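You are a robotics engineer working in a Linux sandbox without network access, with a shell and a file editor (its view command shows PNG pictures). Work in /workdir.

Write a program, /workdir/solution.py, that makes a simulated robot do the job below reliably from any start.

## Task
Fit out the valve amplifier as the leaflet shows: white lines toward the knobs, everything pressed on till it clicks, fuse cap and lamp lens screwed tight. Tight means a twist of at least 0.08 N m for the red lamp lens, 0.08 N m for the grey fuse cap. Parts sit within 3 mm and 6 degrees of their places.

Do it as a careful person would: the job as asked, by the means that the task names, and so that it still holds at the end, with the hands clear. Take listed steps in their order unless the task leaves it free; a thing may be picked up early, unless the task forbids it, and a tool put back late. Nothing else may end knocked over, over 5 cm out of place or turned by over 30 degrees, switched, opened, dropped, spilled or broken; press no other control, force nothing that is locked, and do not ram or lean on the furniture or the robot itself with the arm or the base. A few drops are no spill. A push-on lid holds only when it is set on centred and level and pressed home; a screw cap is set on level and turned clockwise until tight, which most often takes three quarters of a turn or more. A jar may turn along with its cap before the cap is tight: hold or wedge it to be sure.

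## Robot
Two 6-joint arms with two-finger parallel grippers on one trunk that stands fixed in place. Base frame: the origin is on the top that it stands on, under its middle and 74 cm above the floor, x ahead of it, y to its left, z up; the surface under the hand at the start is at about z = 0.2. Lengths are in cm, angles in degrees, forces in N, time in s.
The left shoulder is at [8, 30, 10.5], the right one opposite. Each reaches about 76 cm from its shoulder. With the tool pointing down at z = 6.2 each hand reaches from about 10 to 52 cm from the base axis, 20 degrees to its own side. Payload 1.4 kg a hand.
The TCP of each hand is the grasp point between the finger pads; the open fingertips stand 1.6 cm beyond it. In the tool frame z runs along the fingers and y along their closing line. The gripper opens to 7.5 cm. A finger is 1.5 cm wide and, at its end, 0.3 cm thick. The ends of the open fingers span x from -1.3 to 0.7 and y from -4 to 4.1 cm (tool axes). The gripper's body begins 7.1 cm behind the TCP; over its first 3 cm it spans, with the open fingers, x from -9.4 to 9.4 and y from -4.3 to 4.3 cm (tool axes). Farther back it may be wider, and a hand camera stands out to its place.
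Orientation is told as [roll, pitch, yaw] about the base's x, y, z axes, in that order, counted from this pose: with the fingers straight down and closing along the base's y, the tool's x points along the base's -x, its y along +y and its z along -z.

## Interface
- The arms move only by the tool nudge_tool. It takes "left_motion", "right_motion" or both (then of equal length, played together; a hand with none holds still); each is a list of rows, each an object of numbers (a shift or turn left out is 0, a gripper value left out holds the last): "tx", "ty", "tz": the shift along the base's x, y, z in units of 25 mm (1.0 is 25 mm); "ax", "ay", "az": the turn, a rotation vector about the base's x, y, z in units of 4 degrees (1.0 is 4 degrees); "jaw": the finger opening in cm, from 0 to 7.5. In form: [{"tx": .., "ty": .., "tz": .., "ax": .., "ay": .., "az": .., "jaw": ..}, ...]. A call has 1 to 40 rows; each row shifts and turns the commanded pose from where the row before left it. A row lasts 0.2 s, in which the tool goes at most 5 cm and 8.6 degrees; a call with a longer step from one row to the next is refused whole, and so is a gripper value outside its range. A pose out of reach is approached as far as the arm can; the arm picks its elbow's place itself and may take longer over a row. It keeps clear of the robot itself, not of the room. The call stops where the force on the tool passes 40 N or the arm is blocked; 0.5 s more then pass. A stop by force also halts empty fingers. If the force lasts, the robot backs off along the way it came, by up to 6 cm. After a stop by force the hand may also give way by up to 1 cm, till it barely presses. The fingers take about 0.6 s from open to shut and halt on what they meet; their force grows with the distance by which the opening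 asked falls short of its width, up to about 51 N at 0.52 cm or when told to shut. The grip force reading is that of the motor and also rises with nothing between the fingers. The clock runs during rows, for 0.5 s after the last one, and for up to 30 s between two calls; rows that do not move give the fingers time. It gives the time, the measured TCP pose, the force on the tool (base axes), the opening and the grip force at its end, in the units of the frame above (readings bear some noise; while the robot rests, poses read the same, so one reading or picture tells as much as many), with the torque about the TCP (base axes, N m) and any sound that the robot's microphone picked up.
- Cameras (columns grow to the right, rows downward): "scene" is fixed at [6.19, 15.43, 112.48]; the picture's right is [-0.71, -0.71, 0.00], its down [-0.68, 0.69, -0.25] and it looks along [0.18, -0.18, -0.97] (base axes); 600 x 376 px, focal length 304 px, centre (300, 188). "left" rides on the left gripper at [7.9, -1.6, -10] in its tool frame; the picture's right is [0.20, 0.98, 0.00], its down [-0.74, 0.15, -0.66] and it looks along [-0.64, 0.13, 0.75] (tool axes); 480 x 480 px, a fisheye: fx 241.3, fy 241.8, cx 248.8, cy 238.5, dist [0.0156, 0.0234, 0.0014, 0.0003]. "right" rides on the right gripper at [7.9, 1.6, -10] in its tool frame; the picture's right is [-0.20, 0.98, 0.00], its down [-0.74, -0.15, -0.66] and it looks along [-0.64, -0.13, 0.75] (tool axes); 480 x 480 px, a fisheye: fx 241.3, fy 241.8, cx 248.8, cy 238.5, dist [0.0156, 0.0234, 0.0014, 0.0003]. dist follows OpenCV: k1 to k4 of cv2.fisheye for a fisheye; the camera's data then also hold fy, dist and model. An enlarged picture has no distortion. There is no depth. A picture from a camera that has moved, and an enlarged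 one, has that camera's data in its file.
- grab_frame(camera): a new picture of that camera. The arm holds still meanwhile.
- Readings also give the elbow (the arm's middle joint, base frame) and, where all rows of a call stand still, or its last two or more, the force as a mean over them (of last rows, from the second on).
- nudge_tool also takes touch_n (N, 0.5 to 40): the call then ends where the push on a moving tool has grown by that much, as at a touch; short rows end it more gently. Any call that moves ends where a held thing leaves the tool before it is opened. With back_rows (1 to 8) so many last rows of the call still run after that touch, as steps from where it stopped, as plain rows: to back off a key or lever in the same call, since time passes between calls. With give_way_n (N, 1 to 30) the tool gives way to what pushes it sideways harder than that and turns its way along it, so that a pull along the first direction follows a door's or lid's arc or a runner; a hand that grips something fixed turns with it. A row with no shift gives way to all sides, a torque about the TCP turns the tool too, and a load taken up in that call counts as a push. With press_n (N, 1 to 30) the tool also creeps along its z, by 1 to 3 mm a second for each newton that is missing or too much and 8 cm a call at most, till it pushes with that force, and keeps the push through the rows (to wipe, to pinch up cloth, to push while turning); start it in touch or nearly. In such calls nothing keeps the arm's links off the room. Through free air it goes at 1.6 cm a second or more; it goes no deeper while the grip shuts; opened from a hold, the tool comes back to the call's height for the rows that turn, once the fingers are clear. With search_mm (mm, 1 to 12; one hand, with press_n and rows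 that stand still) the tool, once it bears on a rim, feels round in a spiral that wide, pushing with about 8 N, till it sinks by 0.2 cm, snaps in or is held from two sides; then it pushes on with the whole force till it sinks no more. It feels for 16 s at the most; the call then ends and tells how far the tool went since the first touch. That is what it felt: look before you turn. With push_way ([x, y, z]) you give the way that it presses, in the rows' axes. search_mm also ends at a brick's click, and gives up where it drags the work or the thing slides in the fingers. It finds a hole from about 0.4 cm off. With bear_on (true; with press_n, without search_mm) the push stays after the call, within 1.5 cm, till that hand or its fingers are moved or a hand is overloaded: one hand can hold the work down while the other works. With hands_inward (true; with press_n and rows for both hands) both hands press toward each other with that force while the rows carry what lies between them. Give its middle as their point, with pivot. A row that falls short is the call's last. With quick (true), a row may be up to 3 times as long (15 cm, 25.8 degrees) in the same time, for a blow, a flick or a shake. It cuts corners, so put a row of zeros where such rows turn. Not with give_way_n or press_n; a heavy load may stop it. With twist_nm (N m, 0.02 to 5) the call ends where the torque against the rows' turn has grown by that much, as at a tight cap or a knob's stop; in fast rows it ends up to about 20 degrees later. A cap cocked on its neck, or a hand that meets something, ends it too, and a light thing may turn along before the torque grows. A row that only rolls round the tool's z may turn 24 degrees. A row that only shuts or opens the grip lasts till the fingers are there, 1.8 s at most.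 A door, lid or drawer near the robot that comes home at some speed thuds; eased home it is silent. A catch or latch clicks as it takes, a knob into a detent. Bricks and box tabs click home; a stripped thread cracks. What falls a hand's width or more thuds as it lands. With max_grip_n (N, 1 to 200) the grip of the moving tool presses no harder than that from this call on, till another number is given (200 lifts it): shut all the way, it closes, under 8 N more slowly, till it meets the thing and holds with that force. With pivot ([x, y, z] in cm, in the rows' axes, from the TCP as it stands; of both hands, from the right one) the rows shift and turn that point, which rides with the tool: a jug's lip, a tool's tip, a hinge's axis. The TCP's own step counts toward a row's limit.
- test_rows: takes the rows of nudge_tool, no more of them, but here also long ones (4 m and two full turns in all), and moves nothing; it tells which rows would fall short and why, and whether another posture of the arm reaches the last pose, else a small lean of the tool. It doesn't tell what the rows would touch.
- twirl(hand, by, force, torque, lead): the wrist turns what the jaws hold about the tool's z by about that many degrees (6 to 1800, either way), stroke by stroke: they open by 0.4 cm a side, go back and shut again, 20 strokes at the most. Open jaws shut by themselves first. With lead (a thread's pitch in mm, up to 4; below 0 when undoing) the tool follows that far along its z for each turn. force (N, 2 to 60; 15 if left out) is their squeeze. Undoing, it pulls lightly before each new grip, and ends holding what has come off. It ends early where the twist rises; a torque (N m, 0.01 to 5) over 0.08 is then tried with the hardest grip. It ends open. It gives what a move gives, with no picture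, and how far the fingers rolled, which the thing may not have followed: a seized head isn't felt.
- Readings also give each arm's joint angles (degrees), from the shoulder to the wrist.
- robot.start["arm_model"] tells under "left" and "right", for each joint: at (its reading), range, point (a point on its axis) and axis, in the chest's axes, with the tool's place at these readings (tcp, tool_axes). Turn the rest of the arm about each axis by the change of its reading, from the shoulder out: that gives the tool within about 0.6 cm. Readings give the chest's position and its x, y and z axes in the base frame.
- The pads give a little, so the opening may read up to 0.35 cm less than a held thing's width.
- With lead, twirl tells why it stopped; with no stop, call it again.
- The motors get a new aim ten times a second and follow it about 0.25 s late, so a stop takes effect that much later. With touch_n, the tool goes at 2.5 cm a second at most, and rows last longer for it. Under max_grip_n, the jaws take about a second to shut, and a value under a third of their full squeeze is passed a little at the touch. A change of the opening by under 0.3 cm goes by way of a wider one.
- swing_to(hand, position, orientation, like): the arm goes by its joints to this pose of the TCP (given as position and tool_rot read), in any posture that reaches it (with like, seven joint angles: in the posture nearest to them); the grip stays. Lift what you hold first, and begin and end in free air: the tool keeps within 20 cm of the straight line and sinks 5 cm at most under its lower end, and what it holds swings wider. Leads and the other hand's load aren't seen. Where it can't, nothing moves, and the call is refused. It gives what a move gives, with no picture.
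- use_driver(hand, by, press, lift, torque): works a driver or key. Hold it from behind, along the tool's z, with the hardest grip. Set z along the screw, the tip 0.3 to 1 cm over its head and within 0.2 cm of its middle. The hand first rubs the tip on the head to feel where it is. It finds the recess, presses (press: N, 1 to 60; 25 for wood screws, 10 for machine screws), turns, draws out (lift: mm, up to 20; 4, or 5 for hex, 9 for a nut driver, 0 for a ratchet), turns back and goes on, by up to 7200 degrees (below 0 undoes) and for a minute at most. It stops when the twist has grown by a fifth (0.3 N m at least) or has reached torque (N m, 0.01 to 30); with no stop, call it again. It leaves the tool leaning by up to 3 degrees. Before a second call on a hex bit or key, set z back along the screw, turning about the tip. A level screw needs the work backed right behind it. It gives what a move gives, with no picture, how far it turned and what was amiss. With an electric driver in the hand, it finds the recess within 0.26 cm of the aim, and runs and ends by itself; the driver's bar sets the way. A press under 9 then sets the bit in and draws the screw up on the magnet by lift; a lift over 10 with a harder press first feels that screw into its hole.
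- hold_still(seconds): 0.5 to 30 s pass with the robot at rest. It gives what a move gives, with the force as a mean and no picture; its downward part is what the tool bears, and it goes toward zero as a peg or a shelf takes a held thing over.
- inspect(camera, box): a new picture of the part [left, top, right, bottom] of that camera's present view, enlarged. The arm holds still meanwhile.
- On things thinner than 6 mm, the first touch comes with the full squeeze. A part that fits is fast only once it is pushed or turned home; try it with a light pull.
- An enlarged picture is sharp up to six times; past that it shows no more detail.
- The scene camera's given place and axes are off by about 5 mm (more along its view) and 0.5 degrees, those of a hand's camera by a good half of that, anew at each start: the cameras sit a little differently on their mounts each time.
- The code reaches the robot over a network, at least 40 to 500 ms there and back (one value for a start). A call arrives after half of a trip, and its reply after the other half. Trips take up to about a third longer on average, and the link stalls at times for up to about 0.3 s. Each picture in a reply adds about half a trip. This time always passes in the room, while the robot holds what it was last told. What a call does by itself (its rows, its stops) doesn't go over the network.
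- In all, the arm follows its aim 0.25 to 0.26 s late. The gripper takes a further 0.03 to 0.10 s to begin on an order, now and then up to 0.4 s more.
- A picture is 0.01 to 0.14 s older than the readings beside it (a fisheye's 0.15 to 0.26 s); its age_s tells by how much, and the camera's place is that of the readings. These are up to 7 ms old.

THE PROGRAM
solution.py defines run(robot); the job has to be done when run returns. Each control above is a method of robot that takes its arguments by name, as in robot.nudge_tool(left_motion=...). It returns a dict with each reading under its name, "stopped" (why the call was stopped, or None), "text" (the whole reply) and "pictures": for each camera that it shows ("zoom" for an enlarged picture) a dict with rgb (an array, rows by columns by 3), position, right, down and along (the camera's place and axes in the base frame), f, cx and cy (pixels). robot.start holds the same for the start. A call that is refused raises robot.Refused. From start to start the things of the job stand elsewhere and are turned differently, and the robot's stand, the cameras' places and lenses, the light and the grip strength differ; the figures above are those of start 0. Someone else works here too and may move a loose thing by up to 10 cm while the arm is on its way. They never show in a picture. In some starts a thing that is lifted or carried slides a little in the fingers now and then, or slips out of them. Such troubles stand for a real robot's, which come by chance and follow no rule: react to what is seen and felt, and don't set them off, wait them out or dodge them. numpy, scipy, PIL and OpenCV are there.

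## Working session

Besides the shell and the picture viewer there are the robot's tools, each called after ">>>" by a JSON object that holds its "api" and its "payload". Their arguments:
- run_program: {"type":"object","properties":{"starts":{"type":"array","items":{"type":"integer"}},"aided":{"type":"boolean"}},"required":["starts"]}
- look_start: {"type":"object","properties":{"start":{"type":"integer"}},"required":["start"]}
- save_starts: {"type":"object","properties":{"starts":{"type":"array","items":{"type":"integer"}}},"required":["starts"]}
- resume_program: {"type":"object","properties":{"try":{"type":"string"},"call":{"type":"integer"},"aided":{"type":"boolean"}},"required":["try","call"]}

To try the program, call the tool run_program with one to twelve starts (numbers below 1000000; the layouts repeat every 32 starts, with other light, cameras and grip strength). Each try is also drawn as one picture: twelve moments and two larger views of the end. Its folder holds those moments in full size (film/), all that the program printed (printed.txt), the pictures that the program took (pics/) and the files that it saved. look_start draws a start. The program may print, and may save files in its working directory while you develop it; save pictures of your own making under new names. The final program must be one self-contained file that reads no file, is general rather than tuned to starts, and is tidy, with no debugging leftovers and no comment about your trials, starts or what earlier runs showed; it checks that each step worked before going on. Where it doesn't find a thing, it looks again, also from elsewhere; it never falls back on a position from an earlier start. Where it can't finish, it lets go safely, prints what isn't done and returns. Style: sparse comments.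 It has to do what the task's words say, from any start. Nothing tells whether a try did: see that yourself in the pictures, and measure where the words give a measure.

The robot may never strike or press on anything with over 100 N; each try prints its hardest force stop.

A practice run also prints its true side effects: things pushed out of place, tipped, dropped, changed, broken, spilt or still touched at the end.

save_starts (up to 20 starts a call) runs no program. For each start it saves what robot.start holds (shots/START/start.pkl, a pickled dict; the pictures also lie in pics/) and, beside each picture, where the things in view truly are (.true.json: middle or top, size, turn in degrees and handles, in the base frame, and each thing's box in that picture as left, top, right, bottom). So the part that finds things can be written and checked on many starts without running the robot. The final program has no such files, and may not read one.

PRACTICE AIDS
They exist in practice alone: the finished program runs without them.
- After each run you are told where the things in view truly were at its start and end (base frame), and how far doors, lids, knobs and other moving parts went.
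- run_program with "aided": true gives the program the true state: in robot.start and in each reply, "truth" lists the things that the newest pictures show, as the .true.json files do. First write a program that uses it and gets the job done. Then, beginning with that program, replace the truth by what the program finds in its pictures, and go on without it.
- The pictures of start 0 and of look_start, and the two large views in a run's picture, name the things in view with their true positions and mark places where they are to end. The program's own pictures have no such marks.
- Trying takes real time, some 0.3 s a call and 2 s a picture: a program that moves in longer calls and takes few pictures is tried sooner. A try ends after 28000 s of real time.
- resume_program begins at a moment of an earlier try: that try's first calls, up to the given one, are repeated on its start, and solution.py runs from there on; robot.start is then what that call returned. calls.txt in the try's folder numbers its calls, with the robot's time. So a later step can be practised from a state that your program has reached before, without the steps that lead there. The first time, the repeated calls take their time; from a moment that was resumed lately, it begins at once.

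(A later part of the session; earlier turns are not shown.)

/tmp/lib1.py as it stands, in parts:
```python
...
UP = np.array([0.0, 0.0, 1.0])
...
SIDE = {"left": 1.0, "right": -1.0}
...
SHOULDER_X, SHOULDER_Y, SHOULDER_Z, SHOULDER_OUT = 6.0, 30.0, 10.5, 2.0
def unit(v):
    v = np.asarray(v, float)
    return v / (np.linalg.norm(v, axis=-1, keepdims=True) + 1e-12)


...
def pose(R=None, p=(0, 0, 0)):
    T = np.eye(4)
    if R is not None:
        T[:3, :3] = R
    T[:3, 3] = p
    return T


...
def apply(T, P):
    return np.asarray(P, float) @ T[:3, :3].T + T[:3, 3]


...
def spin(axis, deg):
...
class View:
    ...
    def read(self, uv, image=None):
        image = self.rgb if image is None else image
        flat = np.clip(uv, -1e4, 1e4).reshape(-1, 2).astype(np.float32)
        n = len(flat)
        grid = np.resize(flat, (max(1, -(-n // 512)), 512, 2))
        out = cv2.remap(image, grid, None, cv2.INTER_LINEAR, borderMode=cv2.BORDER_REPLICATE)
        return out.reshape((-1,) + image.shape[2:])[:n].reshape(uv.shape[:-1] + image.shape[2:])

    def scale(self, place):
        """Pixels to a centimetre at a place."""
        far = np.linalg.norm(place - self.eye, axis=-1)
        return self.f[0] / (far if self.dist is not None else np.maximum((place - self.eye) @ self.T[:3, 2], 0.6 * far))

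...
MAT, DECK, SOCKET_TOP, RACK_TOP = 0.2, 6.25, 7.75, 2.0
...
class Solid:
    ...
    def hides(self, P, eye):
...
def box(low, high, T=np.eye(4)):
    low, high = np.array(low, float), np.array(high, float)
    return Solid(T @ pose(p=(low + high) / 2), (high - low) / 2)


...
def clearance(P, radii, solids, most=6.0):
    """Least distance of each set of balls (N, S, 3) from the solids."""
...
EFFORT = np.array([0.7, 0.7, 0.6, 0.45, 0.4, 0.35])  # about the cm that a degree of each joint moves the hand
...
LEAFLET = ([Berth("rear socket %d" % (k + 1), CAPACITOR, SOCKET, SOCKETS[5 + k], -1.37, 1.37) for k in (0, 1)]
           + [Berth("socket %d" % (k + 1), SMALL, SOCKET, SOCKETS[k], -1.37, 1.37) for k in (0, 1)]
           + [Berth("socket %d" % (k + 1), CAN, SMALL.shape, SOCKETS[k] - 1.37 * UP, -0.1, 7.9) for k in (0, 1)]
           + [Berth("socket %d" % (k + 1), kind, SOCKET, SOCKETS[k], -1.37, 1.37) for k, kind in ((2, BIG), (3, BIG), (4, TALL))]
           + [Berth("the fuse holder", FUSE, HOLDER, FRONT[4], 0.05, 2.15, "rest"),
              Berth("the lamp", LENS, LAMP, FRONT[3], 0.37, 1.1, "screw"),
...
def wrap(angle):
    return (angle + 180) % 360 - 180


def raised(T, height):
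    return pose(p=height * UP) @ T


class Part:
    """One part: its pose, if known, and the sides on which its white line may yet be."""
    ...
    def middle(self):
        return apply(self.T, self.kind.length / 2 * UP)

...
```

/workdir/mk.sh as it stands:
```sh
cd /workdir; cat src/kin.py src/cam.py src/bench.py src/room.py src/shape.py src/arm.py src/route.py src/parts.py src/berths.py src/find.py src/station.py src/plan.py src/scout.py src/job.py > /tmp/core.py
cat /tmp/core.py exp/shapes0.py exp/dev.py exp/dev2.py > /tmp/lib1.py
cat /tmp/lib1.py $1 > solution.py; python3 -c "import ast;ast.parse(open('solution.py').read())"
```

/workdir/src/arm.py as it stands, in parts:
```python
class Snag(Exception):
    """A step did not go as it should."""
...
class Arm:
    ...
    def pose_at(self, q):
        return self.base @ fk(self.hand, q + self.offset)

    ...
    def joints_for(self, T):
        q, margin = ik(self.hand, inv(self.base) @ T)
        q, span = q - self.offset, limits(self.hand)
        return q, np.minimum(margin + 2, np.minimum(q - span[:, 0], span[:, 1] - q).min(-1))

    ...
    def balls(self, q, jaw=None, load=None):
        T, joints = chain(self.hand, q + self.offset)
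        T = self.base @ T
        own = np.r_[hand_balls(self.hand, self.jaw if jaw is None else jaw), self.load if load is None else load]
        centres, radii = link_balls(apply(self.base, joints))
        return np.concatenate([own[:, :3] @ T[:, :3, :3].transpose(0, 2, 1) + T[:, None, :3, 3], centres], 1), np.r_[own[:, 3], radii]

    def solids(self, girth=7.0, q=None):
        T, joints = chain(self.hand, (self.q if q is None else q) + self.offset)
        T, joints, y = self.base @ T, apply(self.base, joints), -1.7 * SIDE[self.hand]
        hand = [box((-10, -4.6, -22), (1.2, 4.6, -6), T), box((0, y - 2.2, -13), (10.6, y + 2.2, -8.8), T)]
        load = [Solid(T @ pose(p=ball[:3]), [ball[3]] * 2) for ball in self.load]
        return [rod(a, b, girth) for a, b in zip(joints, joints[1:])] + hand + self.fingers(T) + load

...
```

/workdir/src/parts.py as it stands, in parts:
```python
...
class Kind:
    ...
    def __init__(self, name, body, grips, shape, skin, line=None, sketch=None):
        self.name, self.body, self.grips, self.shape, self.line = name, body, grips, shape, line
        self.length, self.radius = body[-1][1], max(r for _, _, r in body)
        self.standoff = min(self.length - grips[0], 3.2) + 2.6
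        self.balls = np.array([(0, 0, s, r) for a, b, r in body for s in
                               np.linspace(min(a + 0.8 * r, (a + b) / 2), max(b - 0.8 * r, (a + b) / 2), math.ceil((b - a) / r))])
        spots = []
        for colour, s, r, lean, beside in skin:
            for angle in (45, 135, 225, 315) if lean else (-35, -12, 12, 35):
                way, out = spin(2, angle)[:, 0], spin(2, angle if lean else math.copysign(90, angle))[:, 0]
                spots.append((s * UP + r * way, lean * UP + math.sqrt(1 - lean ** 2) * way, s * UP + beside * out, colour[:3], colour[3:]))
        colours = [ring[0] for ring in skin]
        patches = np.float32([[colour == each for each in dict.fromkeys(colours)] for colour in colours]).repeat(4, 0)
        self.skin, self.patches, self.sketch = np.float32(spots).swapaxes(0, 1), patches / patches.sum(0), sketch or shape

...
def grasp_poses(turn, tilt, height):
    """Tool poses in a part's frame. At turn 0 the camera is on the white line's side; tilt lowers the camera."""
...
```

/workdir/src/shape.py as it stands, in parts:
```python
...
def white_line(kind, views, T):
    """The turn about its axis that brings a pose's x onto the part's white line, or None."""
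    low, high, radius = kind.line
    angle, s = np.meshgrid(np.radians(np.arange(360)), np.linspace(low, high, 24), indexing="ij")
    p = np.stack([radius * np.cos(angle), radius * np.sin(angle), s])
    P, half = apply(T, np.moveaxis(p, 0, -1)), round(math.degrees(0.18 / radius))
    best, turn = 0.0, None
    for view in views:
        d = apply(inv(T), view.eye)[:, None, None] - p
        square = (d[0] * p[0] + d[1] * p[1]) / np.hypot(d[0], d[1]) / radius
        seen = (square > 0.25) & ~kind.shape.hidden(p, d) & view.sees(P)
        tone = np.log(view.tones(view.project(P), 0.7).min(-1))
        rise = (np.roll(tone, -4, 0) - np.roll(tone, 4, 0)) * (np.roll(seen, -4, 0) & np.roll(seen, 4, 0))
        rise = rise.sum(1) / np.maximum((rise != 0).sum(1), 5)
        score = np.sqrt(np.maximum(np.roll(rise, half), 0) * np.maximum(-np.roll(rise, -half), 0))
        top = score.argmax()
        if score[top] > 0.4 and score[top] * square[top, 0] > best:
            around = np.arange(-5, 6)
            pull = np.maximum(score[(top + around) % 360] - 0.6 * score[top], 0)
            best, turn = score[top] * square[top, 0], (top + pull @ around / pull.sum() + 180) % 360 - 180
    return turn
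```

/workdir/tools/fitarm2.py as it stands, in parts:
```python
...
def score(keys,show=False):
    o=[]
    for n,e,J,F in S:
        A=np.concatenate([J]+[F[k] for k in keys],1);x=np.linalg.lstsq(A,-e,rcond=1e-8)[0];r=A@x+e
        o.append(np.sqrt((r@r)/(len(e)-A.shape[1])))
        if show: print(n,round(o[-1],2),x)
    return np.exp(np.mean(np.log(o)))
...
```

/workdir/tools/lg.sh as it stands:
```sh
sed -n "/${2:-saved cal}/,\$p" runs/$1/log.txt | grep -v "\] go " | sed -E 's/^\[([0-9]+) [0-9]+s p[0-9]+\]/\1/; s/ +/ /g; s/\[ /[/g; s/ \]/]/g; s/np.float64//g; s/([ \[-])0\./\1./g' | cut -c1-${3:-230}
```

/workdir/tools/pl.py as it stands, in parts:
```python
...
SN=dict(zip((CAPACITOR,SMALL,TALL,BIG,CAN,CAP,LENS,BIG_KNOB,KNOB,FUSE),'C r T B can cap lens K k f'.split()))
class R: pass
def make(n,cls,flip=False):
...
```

```bash
cd /workdir && cat runs/01[6-9]*/log.txt | grep TEXT | sed -E 's/^\[[^]]*\]//; s/[0-9]+(\.[0-9]+)?/N/g' | cut -c1-260 | sort | uniq -c | sort -rn | head -20; sh tools/lg.sh 018_start17 "plan" 170 | head -70
```

```text
     83    TEXT nudge_tool None ['stops so far: N, the hardest at N N']
     10    TEXT nudge_tool None ['heard: snap']
      4    TEXT nudge_tool stopped in row N (right hand): the torque grew by the amount asked; the commanded pose is now the measured one ['stopped in row N (right hand): the torque grew by the amount asked; the commanded pose is now the measured one']
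      3    TEXT twirl the jaws are shut, and hold nothing ['fingers rolled: N', 'strokes: N', 'stopped: the jaws are shut, and hold nothing']
      2    TEXT twirl the arm has no room for the strokes ['fingers rolled: N', 'strokes: N', 'stopped: the arm has no room for the strokes']
      2    TEXT nudge_tool None ["right hand out of reach, approached as far as the arm can: row N (row N: the arm can't take that pose from this posture; short by N cm and N degrees)"]
      1    TEXT twirl the twist at the wrist rose to the torque asked for ['fingers rolled: N', 'strokes: N', 'stopped: the twist at the wrist rose to the torque asked for']
      1    TEXT swing_to None ['stops so far: N, the hardest at N N']
      1    TEXT nudge_tool stopped in row N (left hand): the torque grew by the amount asked; the commanded pose is now the measured one ['stopped in row N (left hand): the torque grew by the amount asked; the commanded pose is now the measured one']
      1    TEXT nudge_tool stopped in row N (left hand): the force on the tool passed its limit at N N (the readings are from after the stop); the commanded pose is now the measured one ['stops so far: N, the hardest at N N', 'stopped in row N (left hand): the force o
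      1    TEXT nudge_tool stopped in row N (left hand): the arm was blocked; the commanded pose is now the measured one ['heard: pop', 'stops so far: N', 'stopped in row N (left hand): the arm was blocked; the commanded pose is now the measured one']
      1    TEXT nudge_tool None ['left hand out of reach, approached as far as the arm can: row N (row N: joint N at its end (N is at the shoulder); short by N cm and N degrees)', 'stops so far: N, the hardest at N N']
56 plan big brown valve 2.2396336152864658 left ((-50.0), np.int64(35))
60 home 2 .7 [-.04 .01 -.1 -.31 .27 -.1]
66 home 3 1.1 [.09 -.04 .27 -.27 .35 -.03]
66 side (array([-32.23, -21.68, 122.94, 65.23, 56.44, 9.87]), (1.9053589235962374), array([-.69, -.53, .49]), (29.399513792930883))
70 truth [.9 -6.5 8.6] off [.1 -.1 2.22] -90.0 0 [8.6, 20.2]
70 own target [-.01 .01 -.] .63 part [.07 .03 2.39 -.03 .04 1.68] .54 True
70 side target [.02 .01 .02] .66 part [.22 -.01 2.28 .82 -1.1 -1.24] .57 True
70 hover BOTH [.15 -.04 2.29 .07 -.07 -.89] .49 vs belief [.06 -.01 -.05 .34 -.41 -.86]
84 home 14 5.3 [.04 .01 .01 -6.39 4.66 -1.27]
86 truth [1.3 -5.8 8.] off [.5 .6 1.62] -60.0 8 [7.7, 20.0]
86 own target [-.02 -.01 .05] .54 part [-.1 .04 1.91 -5.1 6.5 29.03] .54 True
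86 side target [.15 -.12 .05] .6 part [.15 .11 1.67 -5.09 6.41 28.53] .51 True
86 TRY (0, 0, 0) 30 BOTH [.04 .02 1.76 -4.87 6.07 28.26] .47 vs belief [. .01 -.06 .16 -.13 -.43]
100 home 14 5.1 [.04 -.01 -.02 -6.23 4.53 -1.93]
101 peck [. .08 .69 -3.67 6.46 28.13] F [-3.8, 9.2, -1.0] -.03 gap 4.23
102 press2 [. .07 .8 -.73 .56 -.97] F [-2.5, 6.3, -3.0] -.05 gap 4.23
103 press4 [-.01 .08 .73 -.66 .66 -.66] F [-3.8, 7.7, -1.3] -.09 gap 4.23
104 press6 [-.05 .06 .7 -.63 .68 -.71] F [-1.8, 4.4, 2.2] -.04 gap 4.23
106 truth [.9 -6.3 7.2] off [.1 .1 .82] -60.0 1 [7.1, 18.9]
106 own target [-.17 -.01 -.13] .52 part [.1 .04 .85 -.4 1.37 32.22] .51 True
106 side target [.28 -.26 .07] .53 part [.07 .08 .96 -.09 -.89 29.92] .60 True
106 res BOTH [.07 .07 .93 -.61 .29 29.65] .52 vs belief [.12 .01 .23 -.03 -.56 .37]
107 relax [. .04 .82 -.56 .7 29.33] F [-.1, .7, .6] -.01 gap 4.23
117 home 9 1.5 [.01 -.04 .07 2.28 -.02 .45]
119 truth [.8 -6.6 8.2] off [-. -.2 1.82] -69.0 2 [8.1, 19.9]
119 own target [-.01 -.02 .03] .56 part [-.03 -.02 1.87 2.87 .42 23.24] .47 True
119 side target [.21 -.38 .16] .45 part [.09 .09 1.88 2.85 -1.22 20.53] .63 True
119 TRY (0, 0, 0) 20 BOTH [-.02 -. 1.92 2.56 -.42 20.28] .51 vs belief [-.03 .04 .02 .31 .06 -.17]
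133 home 14 2.7 [-.05 .09 -.28 3.96 .73 .18]
134 peck [-.03 .07 1.5 4.04 .02 20.16] F [-1.5, 2.0, -1.4] .03 gap 4.23
135 press2 [.1 .1 .6 1.38 -.52 .28] F [4.3, -8.4, 4.6] .03 gap 4.23
136 press4 [.05 .11 .05 .74 -.77 .22] F [2.8, -5.1, 5.7] .04 gap 4.23
137 press6 [-.02 .1 -.11 .53 -.65 .11] F [2.5, -4.9, 7.9] .05 gap 4.23
139 truth [.8 -6.3 6.4] off [-. .1 .02] -69.0 0 [6.3, 18.0]
139 own target [-.13 .01 -.14] .51 part [.02 .06 -.05 .53 .53 22.39] .37 True
139 side target [.31 -.34 .07] .3 part [-.03 -.16 .02 -1.48 .88 20.29] .60 True
139 res BOTH [.14 -. -.03 -.26 -.38 20.24] .44 vs belief [.16 -.11 .08 -.71 .24 .13]
140 relax [.08 .08 .05 .18 -.98 20.2] F [2.0, -3.4, 1.9] .01 gap 4.23
148 home 7 1.4 [.03 .01 -.07 .76 -1.89 1.21]
150 truth [.6 -6.5 8.1] off [-.2 -.1 1.72] -74.0 1 [8.0, 19.8]
150 own target [.03 .05 .05] .53 part [-. -.11 1.7 .15 -1.09 18.24] .46 True
150 side target [.38 -.34 .03] .23 part [.04 -.12 1.8 .47 -2.63 15.07] .59 True
150 TRY (0, 0, 0) 14 BOTH [.02 -.12 1.74 -.13 -1.64 15.64] .50 vs belief [-. -.13 -.01 -.7 .24 .41]
155 home 5 1.3 [.01 -.03 .08 .42 -1.87 .53]
156 peck [.02 -.01 .96 1.1 -1.53 14.52] F [-2.8, 4.9, -2.4] .01 gap 4.23
157 press2 [.03 -.02 .13 1.18 -.48 .43] F [2.9, -6.9, 4.6] .05 gap 4.23
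158 TEXT nudge_tool None ['heard: snap']
158 press4 [-.04 -.07 -.05 .19 -.31 .27] F [2.0, -5.9, 6.1] .27 gap 4.23
160 truth [.8 -6.4 6.4] off [-. . .02] -75.0 0 [6.4, 18.0]
160 own target [-.13 -.03 -.03] .54 part [-.11 .06 -.03 1.15 1.84 15.79] .51 True
160 side target [.2 -.19 .02] .33 part [.09 -.4 .06 -1.43 1.02 13.83] .61 True
160 res BOTH [.45 -.17 -.11 -.86 -2.03 14.3] .38 vs belief [.48 -.1 -.05 -.8 -1.81 .02]
161 relax [.01 -.07 .02 .1 -.45 14.33] F [-1.2, 2.2, -4.7] .2 gap 4.23
162 pull3 [.1 -.02 .05 .1 -.56 14.45] F [-.3, -.6, -3.8] .21 gap 4.23
163 pull6 [.17 -.02 .15 .03 -.71 14.54] F [-.1, -1.7, -4.0] .18 gap 4.23
164 pull9 [.22 -.04 .23 -.06 -.81 14.59] F [.6, -1.2, -7.3] .18 gap 4.23
165 TEXT nudge_tool stopped in row 1 (left hand): the arm was blocked; the commanded pose is now the measured one ['heard: pop', 'stops so far: 1', 'stopped in row 1 (lef
165 pull12 [.76 -1.01 2.1 -2.88 -2. 14.56] F [-.4, 2.6, -1.4] .02 gap 4.23
167 truth [1.1 -6.9 8.4] off [.3 -.5 2.02] -75.0 1 [8.4, 20.1]
167 own target [.26 .2 .08] .18 part [.15 -1.02 2.14 -2.13 .14 14.38] .47 True
167 side target [.43 -.38 -.01] .27 part [.5 -.84 2.35 -.96 -2.62 13.76] .59 True
167 pulled BOTH [.29 -.99 2.37 -1.9 -.99 13.89] .39 vs belief [-.46 .02 .27 .86 1.11 -.68]
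```

```bash
cd /workdir && python3 - <<'E'
import re
p='src/shape.py';s=open(p).read()
s=s.replace('''    """The turn about its axis that brings a pose's x onto the part's white line, or None."""''','''    """The turn about its axis that brings a pose's x onto the part's white line, or None; and the sides seen bare."""''')
s=s.replace("    best, turn = 0.0, None\n","    best, turn, bare = 0.0, None, np.zeros(360, bool)\n")
s=s.replace("        top = score.argmax()\n","        top, plain = score.argmax(), (seen & (square > 0.35)).sum(1) >= 8\n        bare |= np.roll(plain, half + 4) & np.roll(plain, -half - 4) & (view.scale(T[:3, 3]) > 22)\n")
s=s.replace("    return turn\n","    return turn, bare\n")
open(p,'w').write(s)
E
cat > src/plan.py <<'E'


TURNS = np.arange(-180, 180, 10.0)
TILTS = np.array([-70, -60, -50, -40, -25, -10, 0, 10, 20, 30, 40, 45, 50, 55, 60, 65, 70.0])
OPENINGS = ((2.4, 0.0), (1.3, 1.0), (0.7, 2.5))  # how much wider than a part the fingers open, and what that costs
SPARE_PLACES = np.array([(x, y, 0.0) for x in (-25, -21) for y in range(-28, 29, 4)] + [(x, -26, MAT) for x in range(-8, 9, 4)])
NO_LOAD = np.zeros((0, 4))


def backed(T, distance):
    return T @ pose(p=(0, 0, -distance))


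def turned(T, turns):
    """A pose turned about its own z axis by each of the angles."""
    return T @ np.array([pose(R) for R in spin(2, turns)])


def tilt_cost(tilt):
    return np.abs(tilt - 20) / 30 + 2 * (tilt < -15)


def turn_cost(off):
    """What it costs to set a part with a white line down so many degrees askew, to be grasped anew."""
    return np.where(np.abs(off) < 1, 0, np.where(np.abs(off) >= 40, 5 + np.abs(off) / 60, np.inf))


class Planner(Station):
    """Chooses arms, grasps and viewpoints."""

    def obstacles(self, arm, part):
        other = self.other(arm)
        return self.things(part) + other.solids(q=other.parked)

    def effort(self, arm, T, ways, solids, jaw):
        """What it costs to work at each of the tool poses T and to pass through those of the ways; inf if it can't be done."""
        q, margin = arm.joints_for(np.array([T] + ways))
        margin = np.minimum(margin[0], margin.min(0) + 2)
        room = np.where(margin > 4.5, 2.0, -1.0)
        for each in q:
            ok = room > 0
            room[ok] = np.minimum(room[ok], self.room(arm, each[ok], solids, 2.0, jaw=jaw, load=NO_LOAD))
        cost = np.maximum(20 - margin, 0) / 12 + np.abs(q[0, ..., 4]) / 60 + np.abs(q[0, ..., 5]) / 250 + 2.5 * np.maximum(1.1 - room, 0) ** 3
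        return np.where(room > 0, cost, np.inf)

    def pick_costs(self, arm, part, T, jaw):
        ok = (T[..., 2, 2] < -0.3) & (np.abs(T[..., 2, 1]) < 0.45)
        cost, T = np.full(ok.shape, np.inf), T[ok]
        ways = [backed(T, part.kind.standoff), raised(T, 3.0)]
        cost[ok] = self.effort(arm, T, ways, self.obstacles(arm, part), jaw) + 5 * np.abs(T[:, 2, 1])
        return cost

    def place_costs(self, arm, part, berth, T):
        ways = [raised(T, berth.entry + 1.5), backed(T, part.kind.standoff - 0.5)]
        return self.effort(arm, T, ways, self.obstacles(arm, part), 2 * part.kind.radius + 1.2)

    def plan_grasp(self, part, berth):
        """The cheapest way to bring a part to its berth: (cost, arm, tool pose in the part's frame, jaw)."""
        kind, best = part.kind, (np.inf, None, None, None)
        turn, tilt, grip = np.meshgrid(TURNS, TILTS, np.arange(len(kind.grips)), indexing="ij")
        G = grasp_poses(turn, tilt, np.array(kind.grips)[grip])
        askew = turn_cost(wrap(TURNS[:, None] - TURNS) * bool(kind.line))
        for gap, extra in OPENINGS:
            for arm in self.arms if best[0] > 2 + extra else []:
                jaw = 2 * kind.radius + gap
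                pick = self.pick_costs(arm, part, part.T @ G, jaw) + tilt_cost(tilt) + 0.3 * grip + extra
                place, ok = np.full(pick.shape, np.inf), np.isfinite(pick).any(0)
                place[:, ok] = self.place_costs(arm, part, berth, berth.T @ G[:, ok])
                total = pick[:, None] + place + askew[..., None, None]
                i, _, j, k = np.unravel_index(total.argmin(), total.shape)
                if total.min() < best[0]:
                    best = total.min(), arm, G[i, j, k], jaw
        return best

    def rests(self, part, berth, upright):
        """Poses in which a part may be put down on the way, and the cost of taking it on from each."""
        kind, things = part.kind, self.things(part)
        turns = [np.eye(3)] if upright else spin(2, TURNS[::3]) @ spin(1, -90 + kind.slant)
        high = kind.length / 2 if upright else kind.radius - 0.03 * kind.slant
        P = np.array([pose(R, place + high * UP - R[:, 2] * kind.length / 2) for place in SPARE_PLACES for R in turns])
        P = P[clearance(np.array([apply(T, kind.balls[:, :3]) for T in P]), kind.balls[:, 3], things) > 2.5]
        turn, tilt = np.meshgrid(TURNS[::6], TILTS, indexing="ij")
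        onward = np.full(len(P), np.inf)
        for arm in self.arms:
            place = self.place_costs(arm, part, berth, turned(berth.T, TURNS)[:, None] @ grasp_poses(0, TILTS, np.array(kind.grips[0])))
            pick = self.pick_costs(arm, part, P[:, None, None] @ grasp_poses(turn, tilt, np.array(kind.grips[0])), 2 * kind.radius + 2.4)
            onward = np.minimum(onward, (pick.min(1) + place.min(0) + tilt_cost(TILTS)).min(1))
        best = np.argsort(onward)[:min(50, np.isfinite(onward).sum())]
        return P[best], onward[best]

    def plan_rest(self, arm, part, G, rests):
        """The cheapest tool pose for putting down a part that is held by the grasp G, and its cost."""
        T = rests[0][:, None] @ turned(np.eye(4), TURNS - math.degrees(math.atan2(-G[0, 1], G[1, 1]))) @ G
        cost = self.pick_costs(arm, part, T, 2 * part.kind.radius + 1.6) + rests[1][:, None]
        return (cost.min(), T.reshape(-1, 4, 4)[cost.argmin()]) if cost.size else (np.inf, None)

    def plan_relay(self, part, rests):
        """Like plan_grasp, for bringing a part to one of the rests first."""
        kind, best = part.kind, (np.inf, None, None, None)
        heights = kind.grips if part.upright else np.linspace(0.28, 0.8, 6) * kind.length
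        turn, tilt, height = np.meshgrid(TURNS, np.arange(-140, 141, 10.0), heights, indexing="ij")
        G = grasp_poses(turn, tilt, height)
        for arm in self.arms:
            pick = np.array([self.pick_costs(arm, part, part.T @ G, 2 * kind.radius + gap) + extra for gap, extra in OPENINGS])
            pick += np.abs(height - kind.grips[0]) / 2.5
            for flat in np.argsort(pick.min((0, 1)), axis=None)[:14]:
                j, k = np.unravel_index(flat, pick.shape[2:])
                wide, i = np.unravel_index(pick[..., j, k].argmin(), pick.shape[:2])
                if pick[wide, i, j, k] < np.inf:
                    total = 1.5 * pick[wide, i, j, k] + self.plan_rest(arm, part, G[i, j, k], rests)[0] + 2 + 6 * bool(kind.line)
                    if total < best[0]:
                        best = total, arm, G[i, j, k], 2 * kind.radius + OPENINGS[wide][0]
        return best

    def plan_strokes(self, part, berth):
        """The arm and the tool poses, in clockwise order, of the longest stroke that turns a cap."""
        turn, tilt = np.meshgrid(np.arange(180, -180, -5.0), (0, 10, 15, 20, 25, 30, 40))
        T, best = berth.T @ grasp_poses(turn, tilt, np.array(part.kind.grips[0])), (6, None, None)
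        for arm in self.arms:
            cost = self.effort(arm, raised(T, -0.25), [raised(T, 2.0)], self.obstacles(arm, part), 2 * part.kind.radius + 1.6)
            for row, poses in zip(cost, T):
                for limit in (1.5, 2.2, 3.0, 4.0):
                    edges = np.flatnonzero(np.diff(np.r_[0, row < limit, 0]))
                    for a, b in edges.reshape(-1, 2):
                        a, b = max(a, (a + b) // 2 - 15), min(b, (a + b) // 2 + 16)
                        worth = (b - a) * 4 / (1 + limit)
                        if worth > best[0]:
                            best = worth, arm, poses[a:b]
        if best[1] is None:
            raise Snag("no room to turn the " + part.kind.name)
        return best[1:]

    def viewpoint(self, arms, points, dislike, screens):
        """The arm and posture from which to see the points; dislike rates the directions from them to the camera."""
        place, best = points.mean(0), (np.inf, None, None)
        for arm in arms:
            x, y, _ = place - apply(arm.base, (SHOULDER_X, SIDE[arm.hand] * SHOULDER_Y, 0))
            q = self.rng.uniform((-65, -40, 35, -80, -80, -110), (65, 80, 165, 82, 80, 110), (60000, 6))
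            q[:, 0] += np.clip(math.degrees(math.atan2(y, x)), -70, 70)
            q[0] = arm.q
            T = arm.pose_at(q)
            eye = T[:, :3] @ arm.mount[:, 3]
            sight, far = (unit(place - eye)[:, None] @ T[:, :3, :3])[:, 0], np.linalg.norm(place - eye, axis=1)
            ok = (sight @ arm.mount[:3, 2] > 0.73) & (sight[:, 0] > -0.33) & (far > 19) & (far < 56) & (eye[:, 2] > place[2] + 5)
            q, eye = q[ok], eye[ok]
            cost = dislike(unit(eye - place)) + far[ok] / 22 + np.linalg.norm((q - arm.q) * EFFORT, axis=1) / 100
            for solid in screens + self.other(arm).solids(5.5, load=False):
                for point in points:
                    cost[solid.hides(eye, point)] += 2.5
            order = np.argsort(cost)[:500]
            solids = self.things() + self.other(arm).solids() + [box((-45, -70, 0), (40, 70, 10))] + self.unknown
            order = order[self.room(arm, q[order], solids) > 3]
            if len(order) and cost[order[0]] < best[0]:
                best = cost[order[0]], arm, q[order[0]]
        return best[1:]
E
python3 - <<'E'
p='/workdir/src/parts.py';s=open(p).read()
s=s.replace("        self.standoff =","        self.slant = 6.0 * (self.radius > 2)\n        self.standoff =")
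open(p,'w').write(s)
p='/workdir/src/arm.py';s=open(p).read()
s=s.replace("def solids(self, girth=7.0, q=None):","def solids(self, girth=7.0, q=None, load=True):").replace("for ball in self.load]","for ball in self.load if load]")
open(p,'w').write(s)
E
cat > tools/pl2.py <<'E'
import sys;sys.path[:0]=['tools']
from pl import *
for n in [int(a) for a in sys.argv[1:]] or YC:
    st=make(n,Planner);o=[];t=time.process_time()
    for b in LEAFLET:
        L=[(st.plan_grasp(p,b),p) for p in st.parts if p.kind is b.kind and not p.fitted]
        if not L: p=Part(b.kind);st.parts.append(p)
        else:
            (c,arm,G,jaw),p=min(L,key=lambda x:x[0][0])
            if c>12:
                (r,arm,G,jaw),p2=min([(st.plan_relay(p,st.rests(p,b,p.upright)),p) for _,p in L],key=lambda x:x[0][0])
                if r<c: p=p2
                o.append('%s%s(%.0f,%.0f)%.0f/%.0f'%(SN[b.kind],'' if p.upright else 'L%d'%math.degrees(math.atan2(p.T[1,2],p.T[0,2])),*p.middle[:2],c,r))
        p.T=b.T;p.fitted=True
    print(n,'%.0fs'%(time.process_time()-t),*o,flush=True)
E
sh mk.sh /dev/null; python3 tools/pl2.py | sed 's/inf/-/g'
```

```text
0 2s BL2(21,31)-/11 BL4(4,37)-/13
1 3s CL-93(11,35)13/13 CL36(23,27)-/19 rL-75(3,34)18/14 BL91(17,31)14/13 TL-8(-12,37)21/16
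2 2s BL-163(15,35)15/11 BL-3(-1,36)-/18 k(14,-12)-/-
3 2s can(-22,-26)-/4 BL-7(24,33)-/11 TL7(18,25)-/-
4 2s BL-177(-2,35)-/18 TL-160(20,34)-/13 k(14,-16)-/-
5 2s CL86(-2,40)-/- BL148(16,35)17/13 BL68(9,44)-/17 TL-138(-8,38)17/16
6 2s BL-135(19,32)15/13 TL-1(9,35)-/16
7 2s C(-17,36)12/10 BL179(7,37)15/13
8 2s BL75(8,37)-/15 TL-97(-7,41)14/18
9 2s BL-92(25,34)-/18 BL12(3,35)-/18
10 3s C(-18,31)13/10 rL172(-10,36)16/16 BL-148(20,31)14/11 BL20(2,37)-/13 TL17(-18,22)12/11
11 2s BL-102(-20,36)15/16 BL0(9,35)-/16
12 2s rL91(7,38)-/14 BL143(-26,16)16/11 TL-13(19,28)-/13
13 3s rL111(3,38)-/18 rL75(8,37)-/21 BL-161(15,37)14/13 BL165(20,26)-/16
14 3s CL-98(-6,39)12/13 rL99(3,41)15/15 BL138(-17,21)15/11 BL11(12,35)-/11 TL59(-18,35)14/12
15 3s CL-99(-4,38)-/- rL-54(0,35)-/16 BL-57(-19,20)14/11 BL-152(7,37)17/17
16 2s BL-121(18,29)16/13 BL-13(2,38)16/13 TL-129(-7,38)16/14
17 2s CL-55(12,38)-/- BL-42(-22,17)15/11
18 2s CL105(-4,37)-/17 BL8(6,37)-/13 BL29(20,28)-/14 TL-101(18,35)-/15 lens(14,0)-/-
19 2s CL-97(3,38)-/16 BL-96(-16,16)15/13 BL61(18,28)-/15 TL98(-19,38)-/12
20 2s CL112(-24,15)-/15 BL51(20,29)-/13
21 2s rL177(-20,19)12/14 rL-101(-28,17)-/16 BL29(18,27)-/14 TL-76(-20,11)14/11
22 2s CL-179(-19,21)-/12 BL52(16,38)-/14 TL-46(-17,11)-/13
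24 1s BL138(21,33)15/12
25 2s BL-83(-24,5)14/11 TL-21(19,37)-/12
26 3s rL-73(-25,25)12/12 BL-124(19,34)-/20 BL-128(16,38)13/12 TL-56(0,37)22/13
27 2s rL74(-5,38)-/17 BL-25(-22,17)14/11 TL-159(18,32)14/13
28 2s CL-179(21,31)-/- rL-139(21,40)16/19 BL-3(8,35)-/16 TL-106(-24,19)15/11
29 2s BL9(3,35)-/19 TL-50(23,41)-/16
30 3s BL-35(-24,4)14/11 BL73(24,36)-/14
31 2s rL0(20,31)-/13 BL-10(-0,37)-/13 TL-160(-31,24)17/13
```

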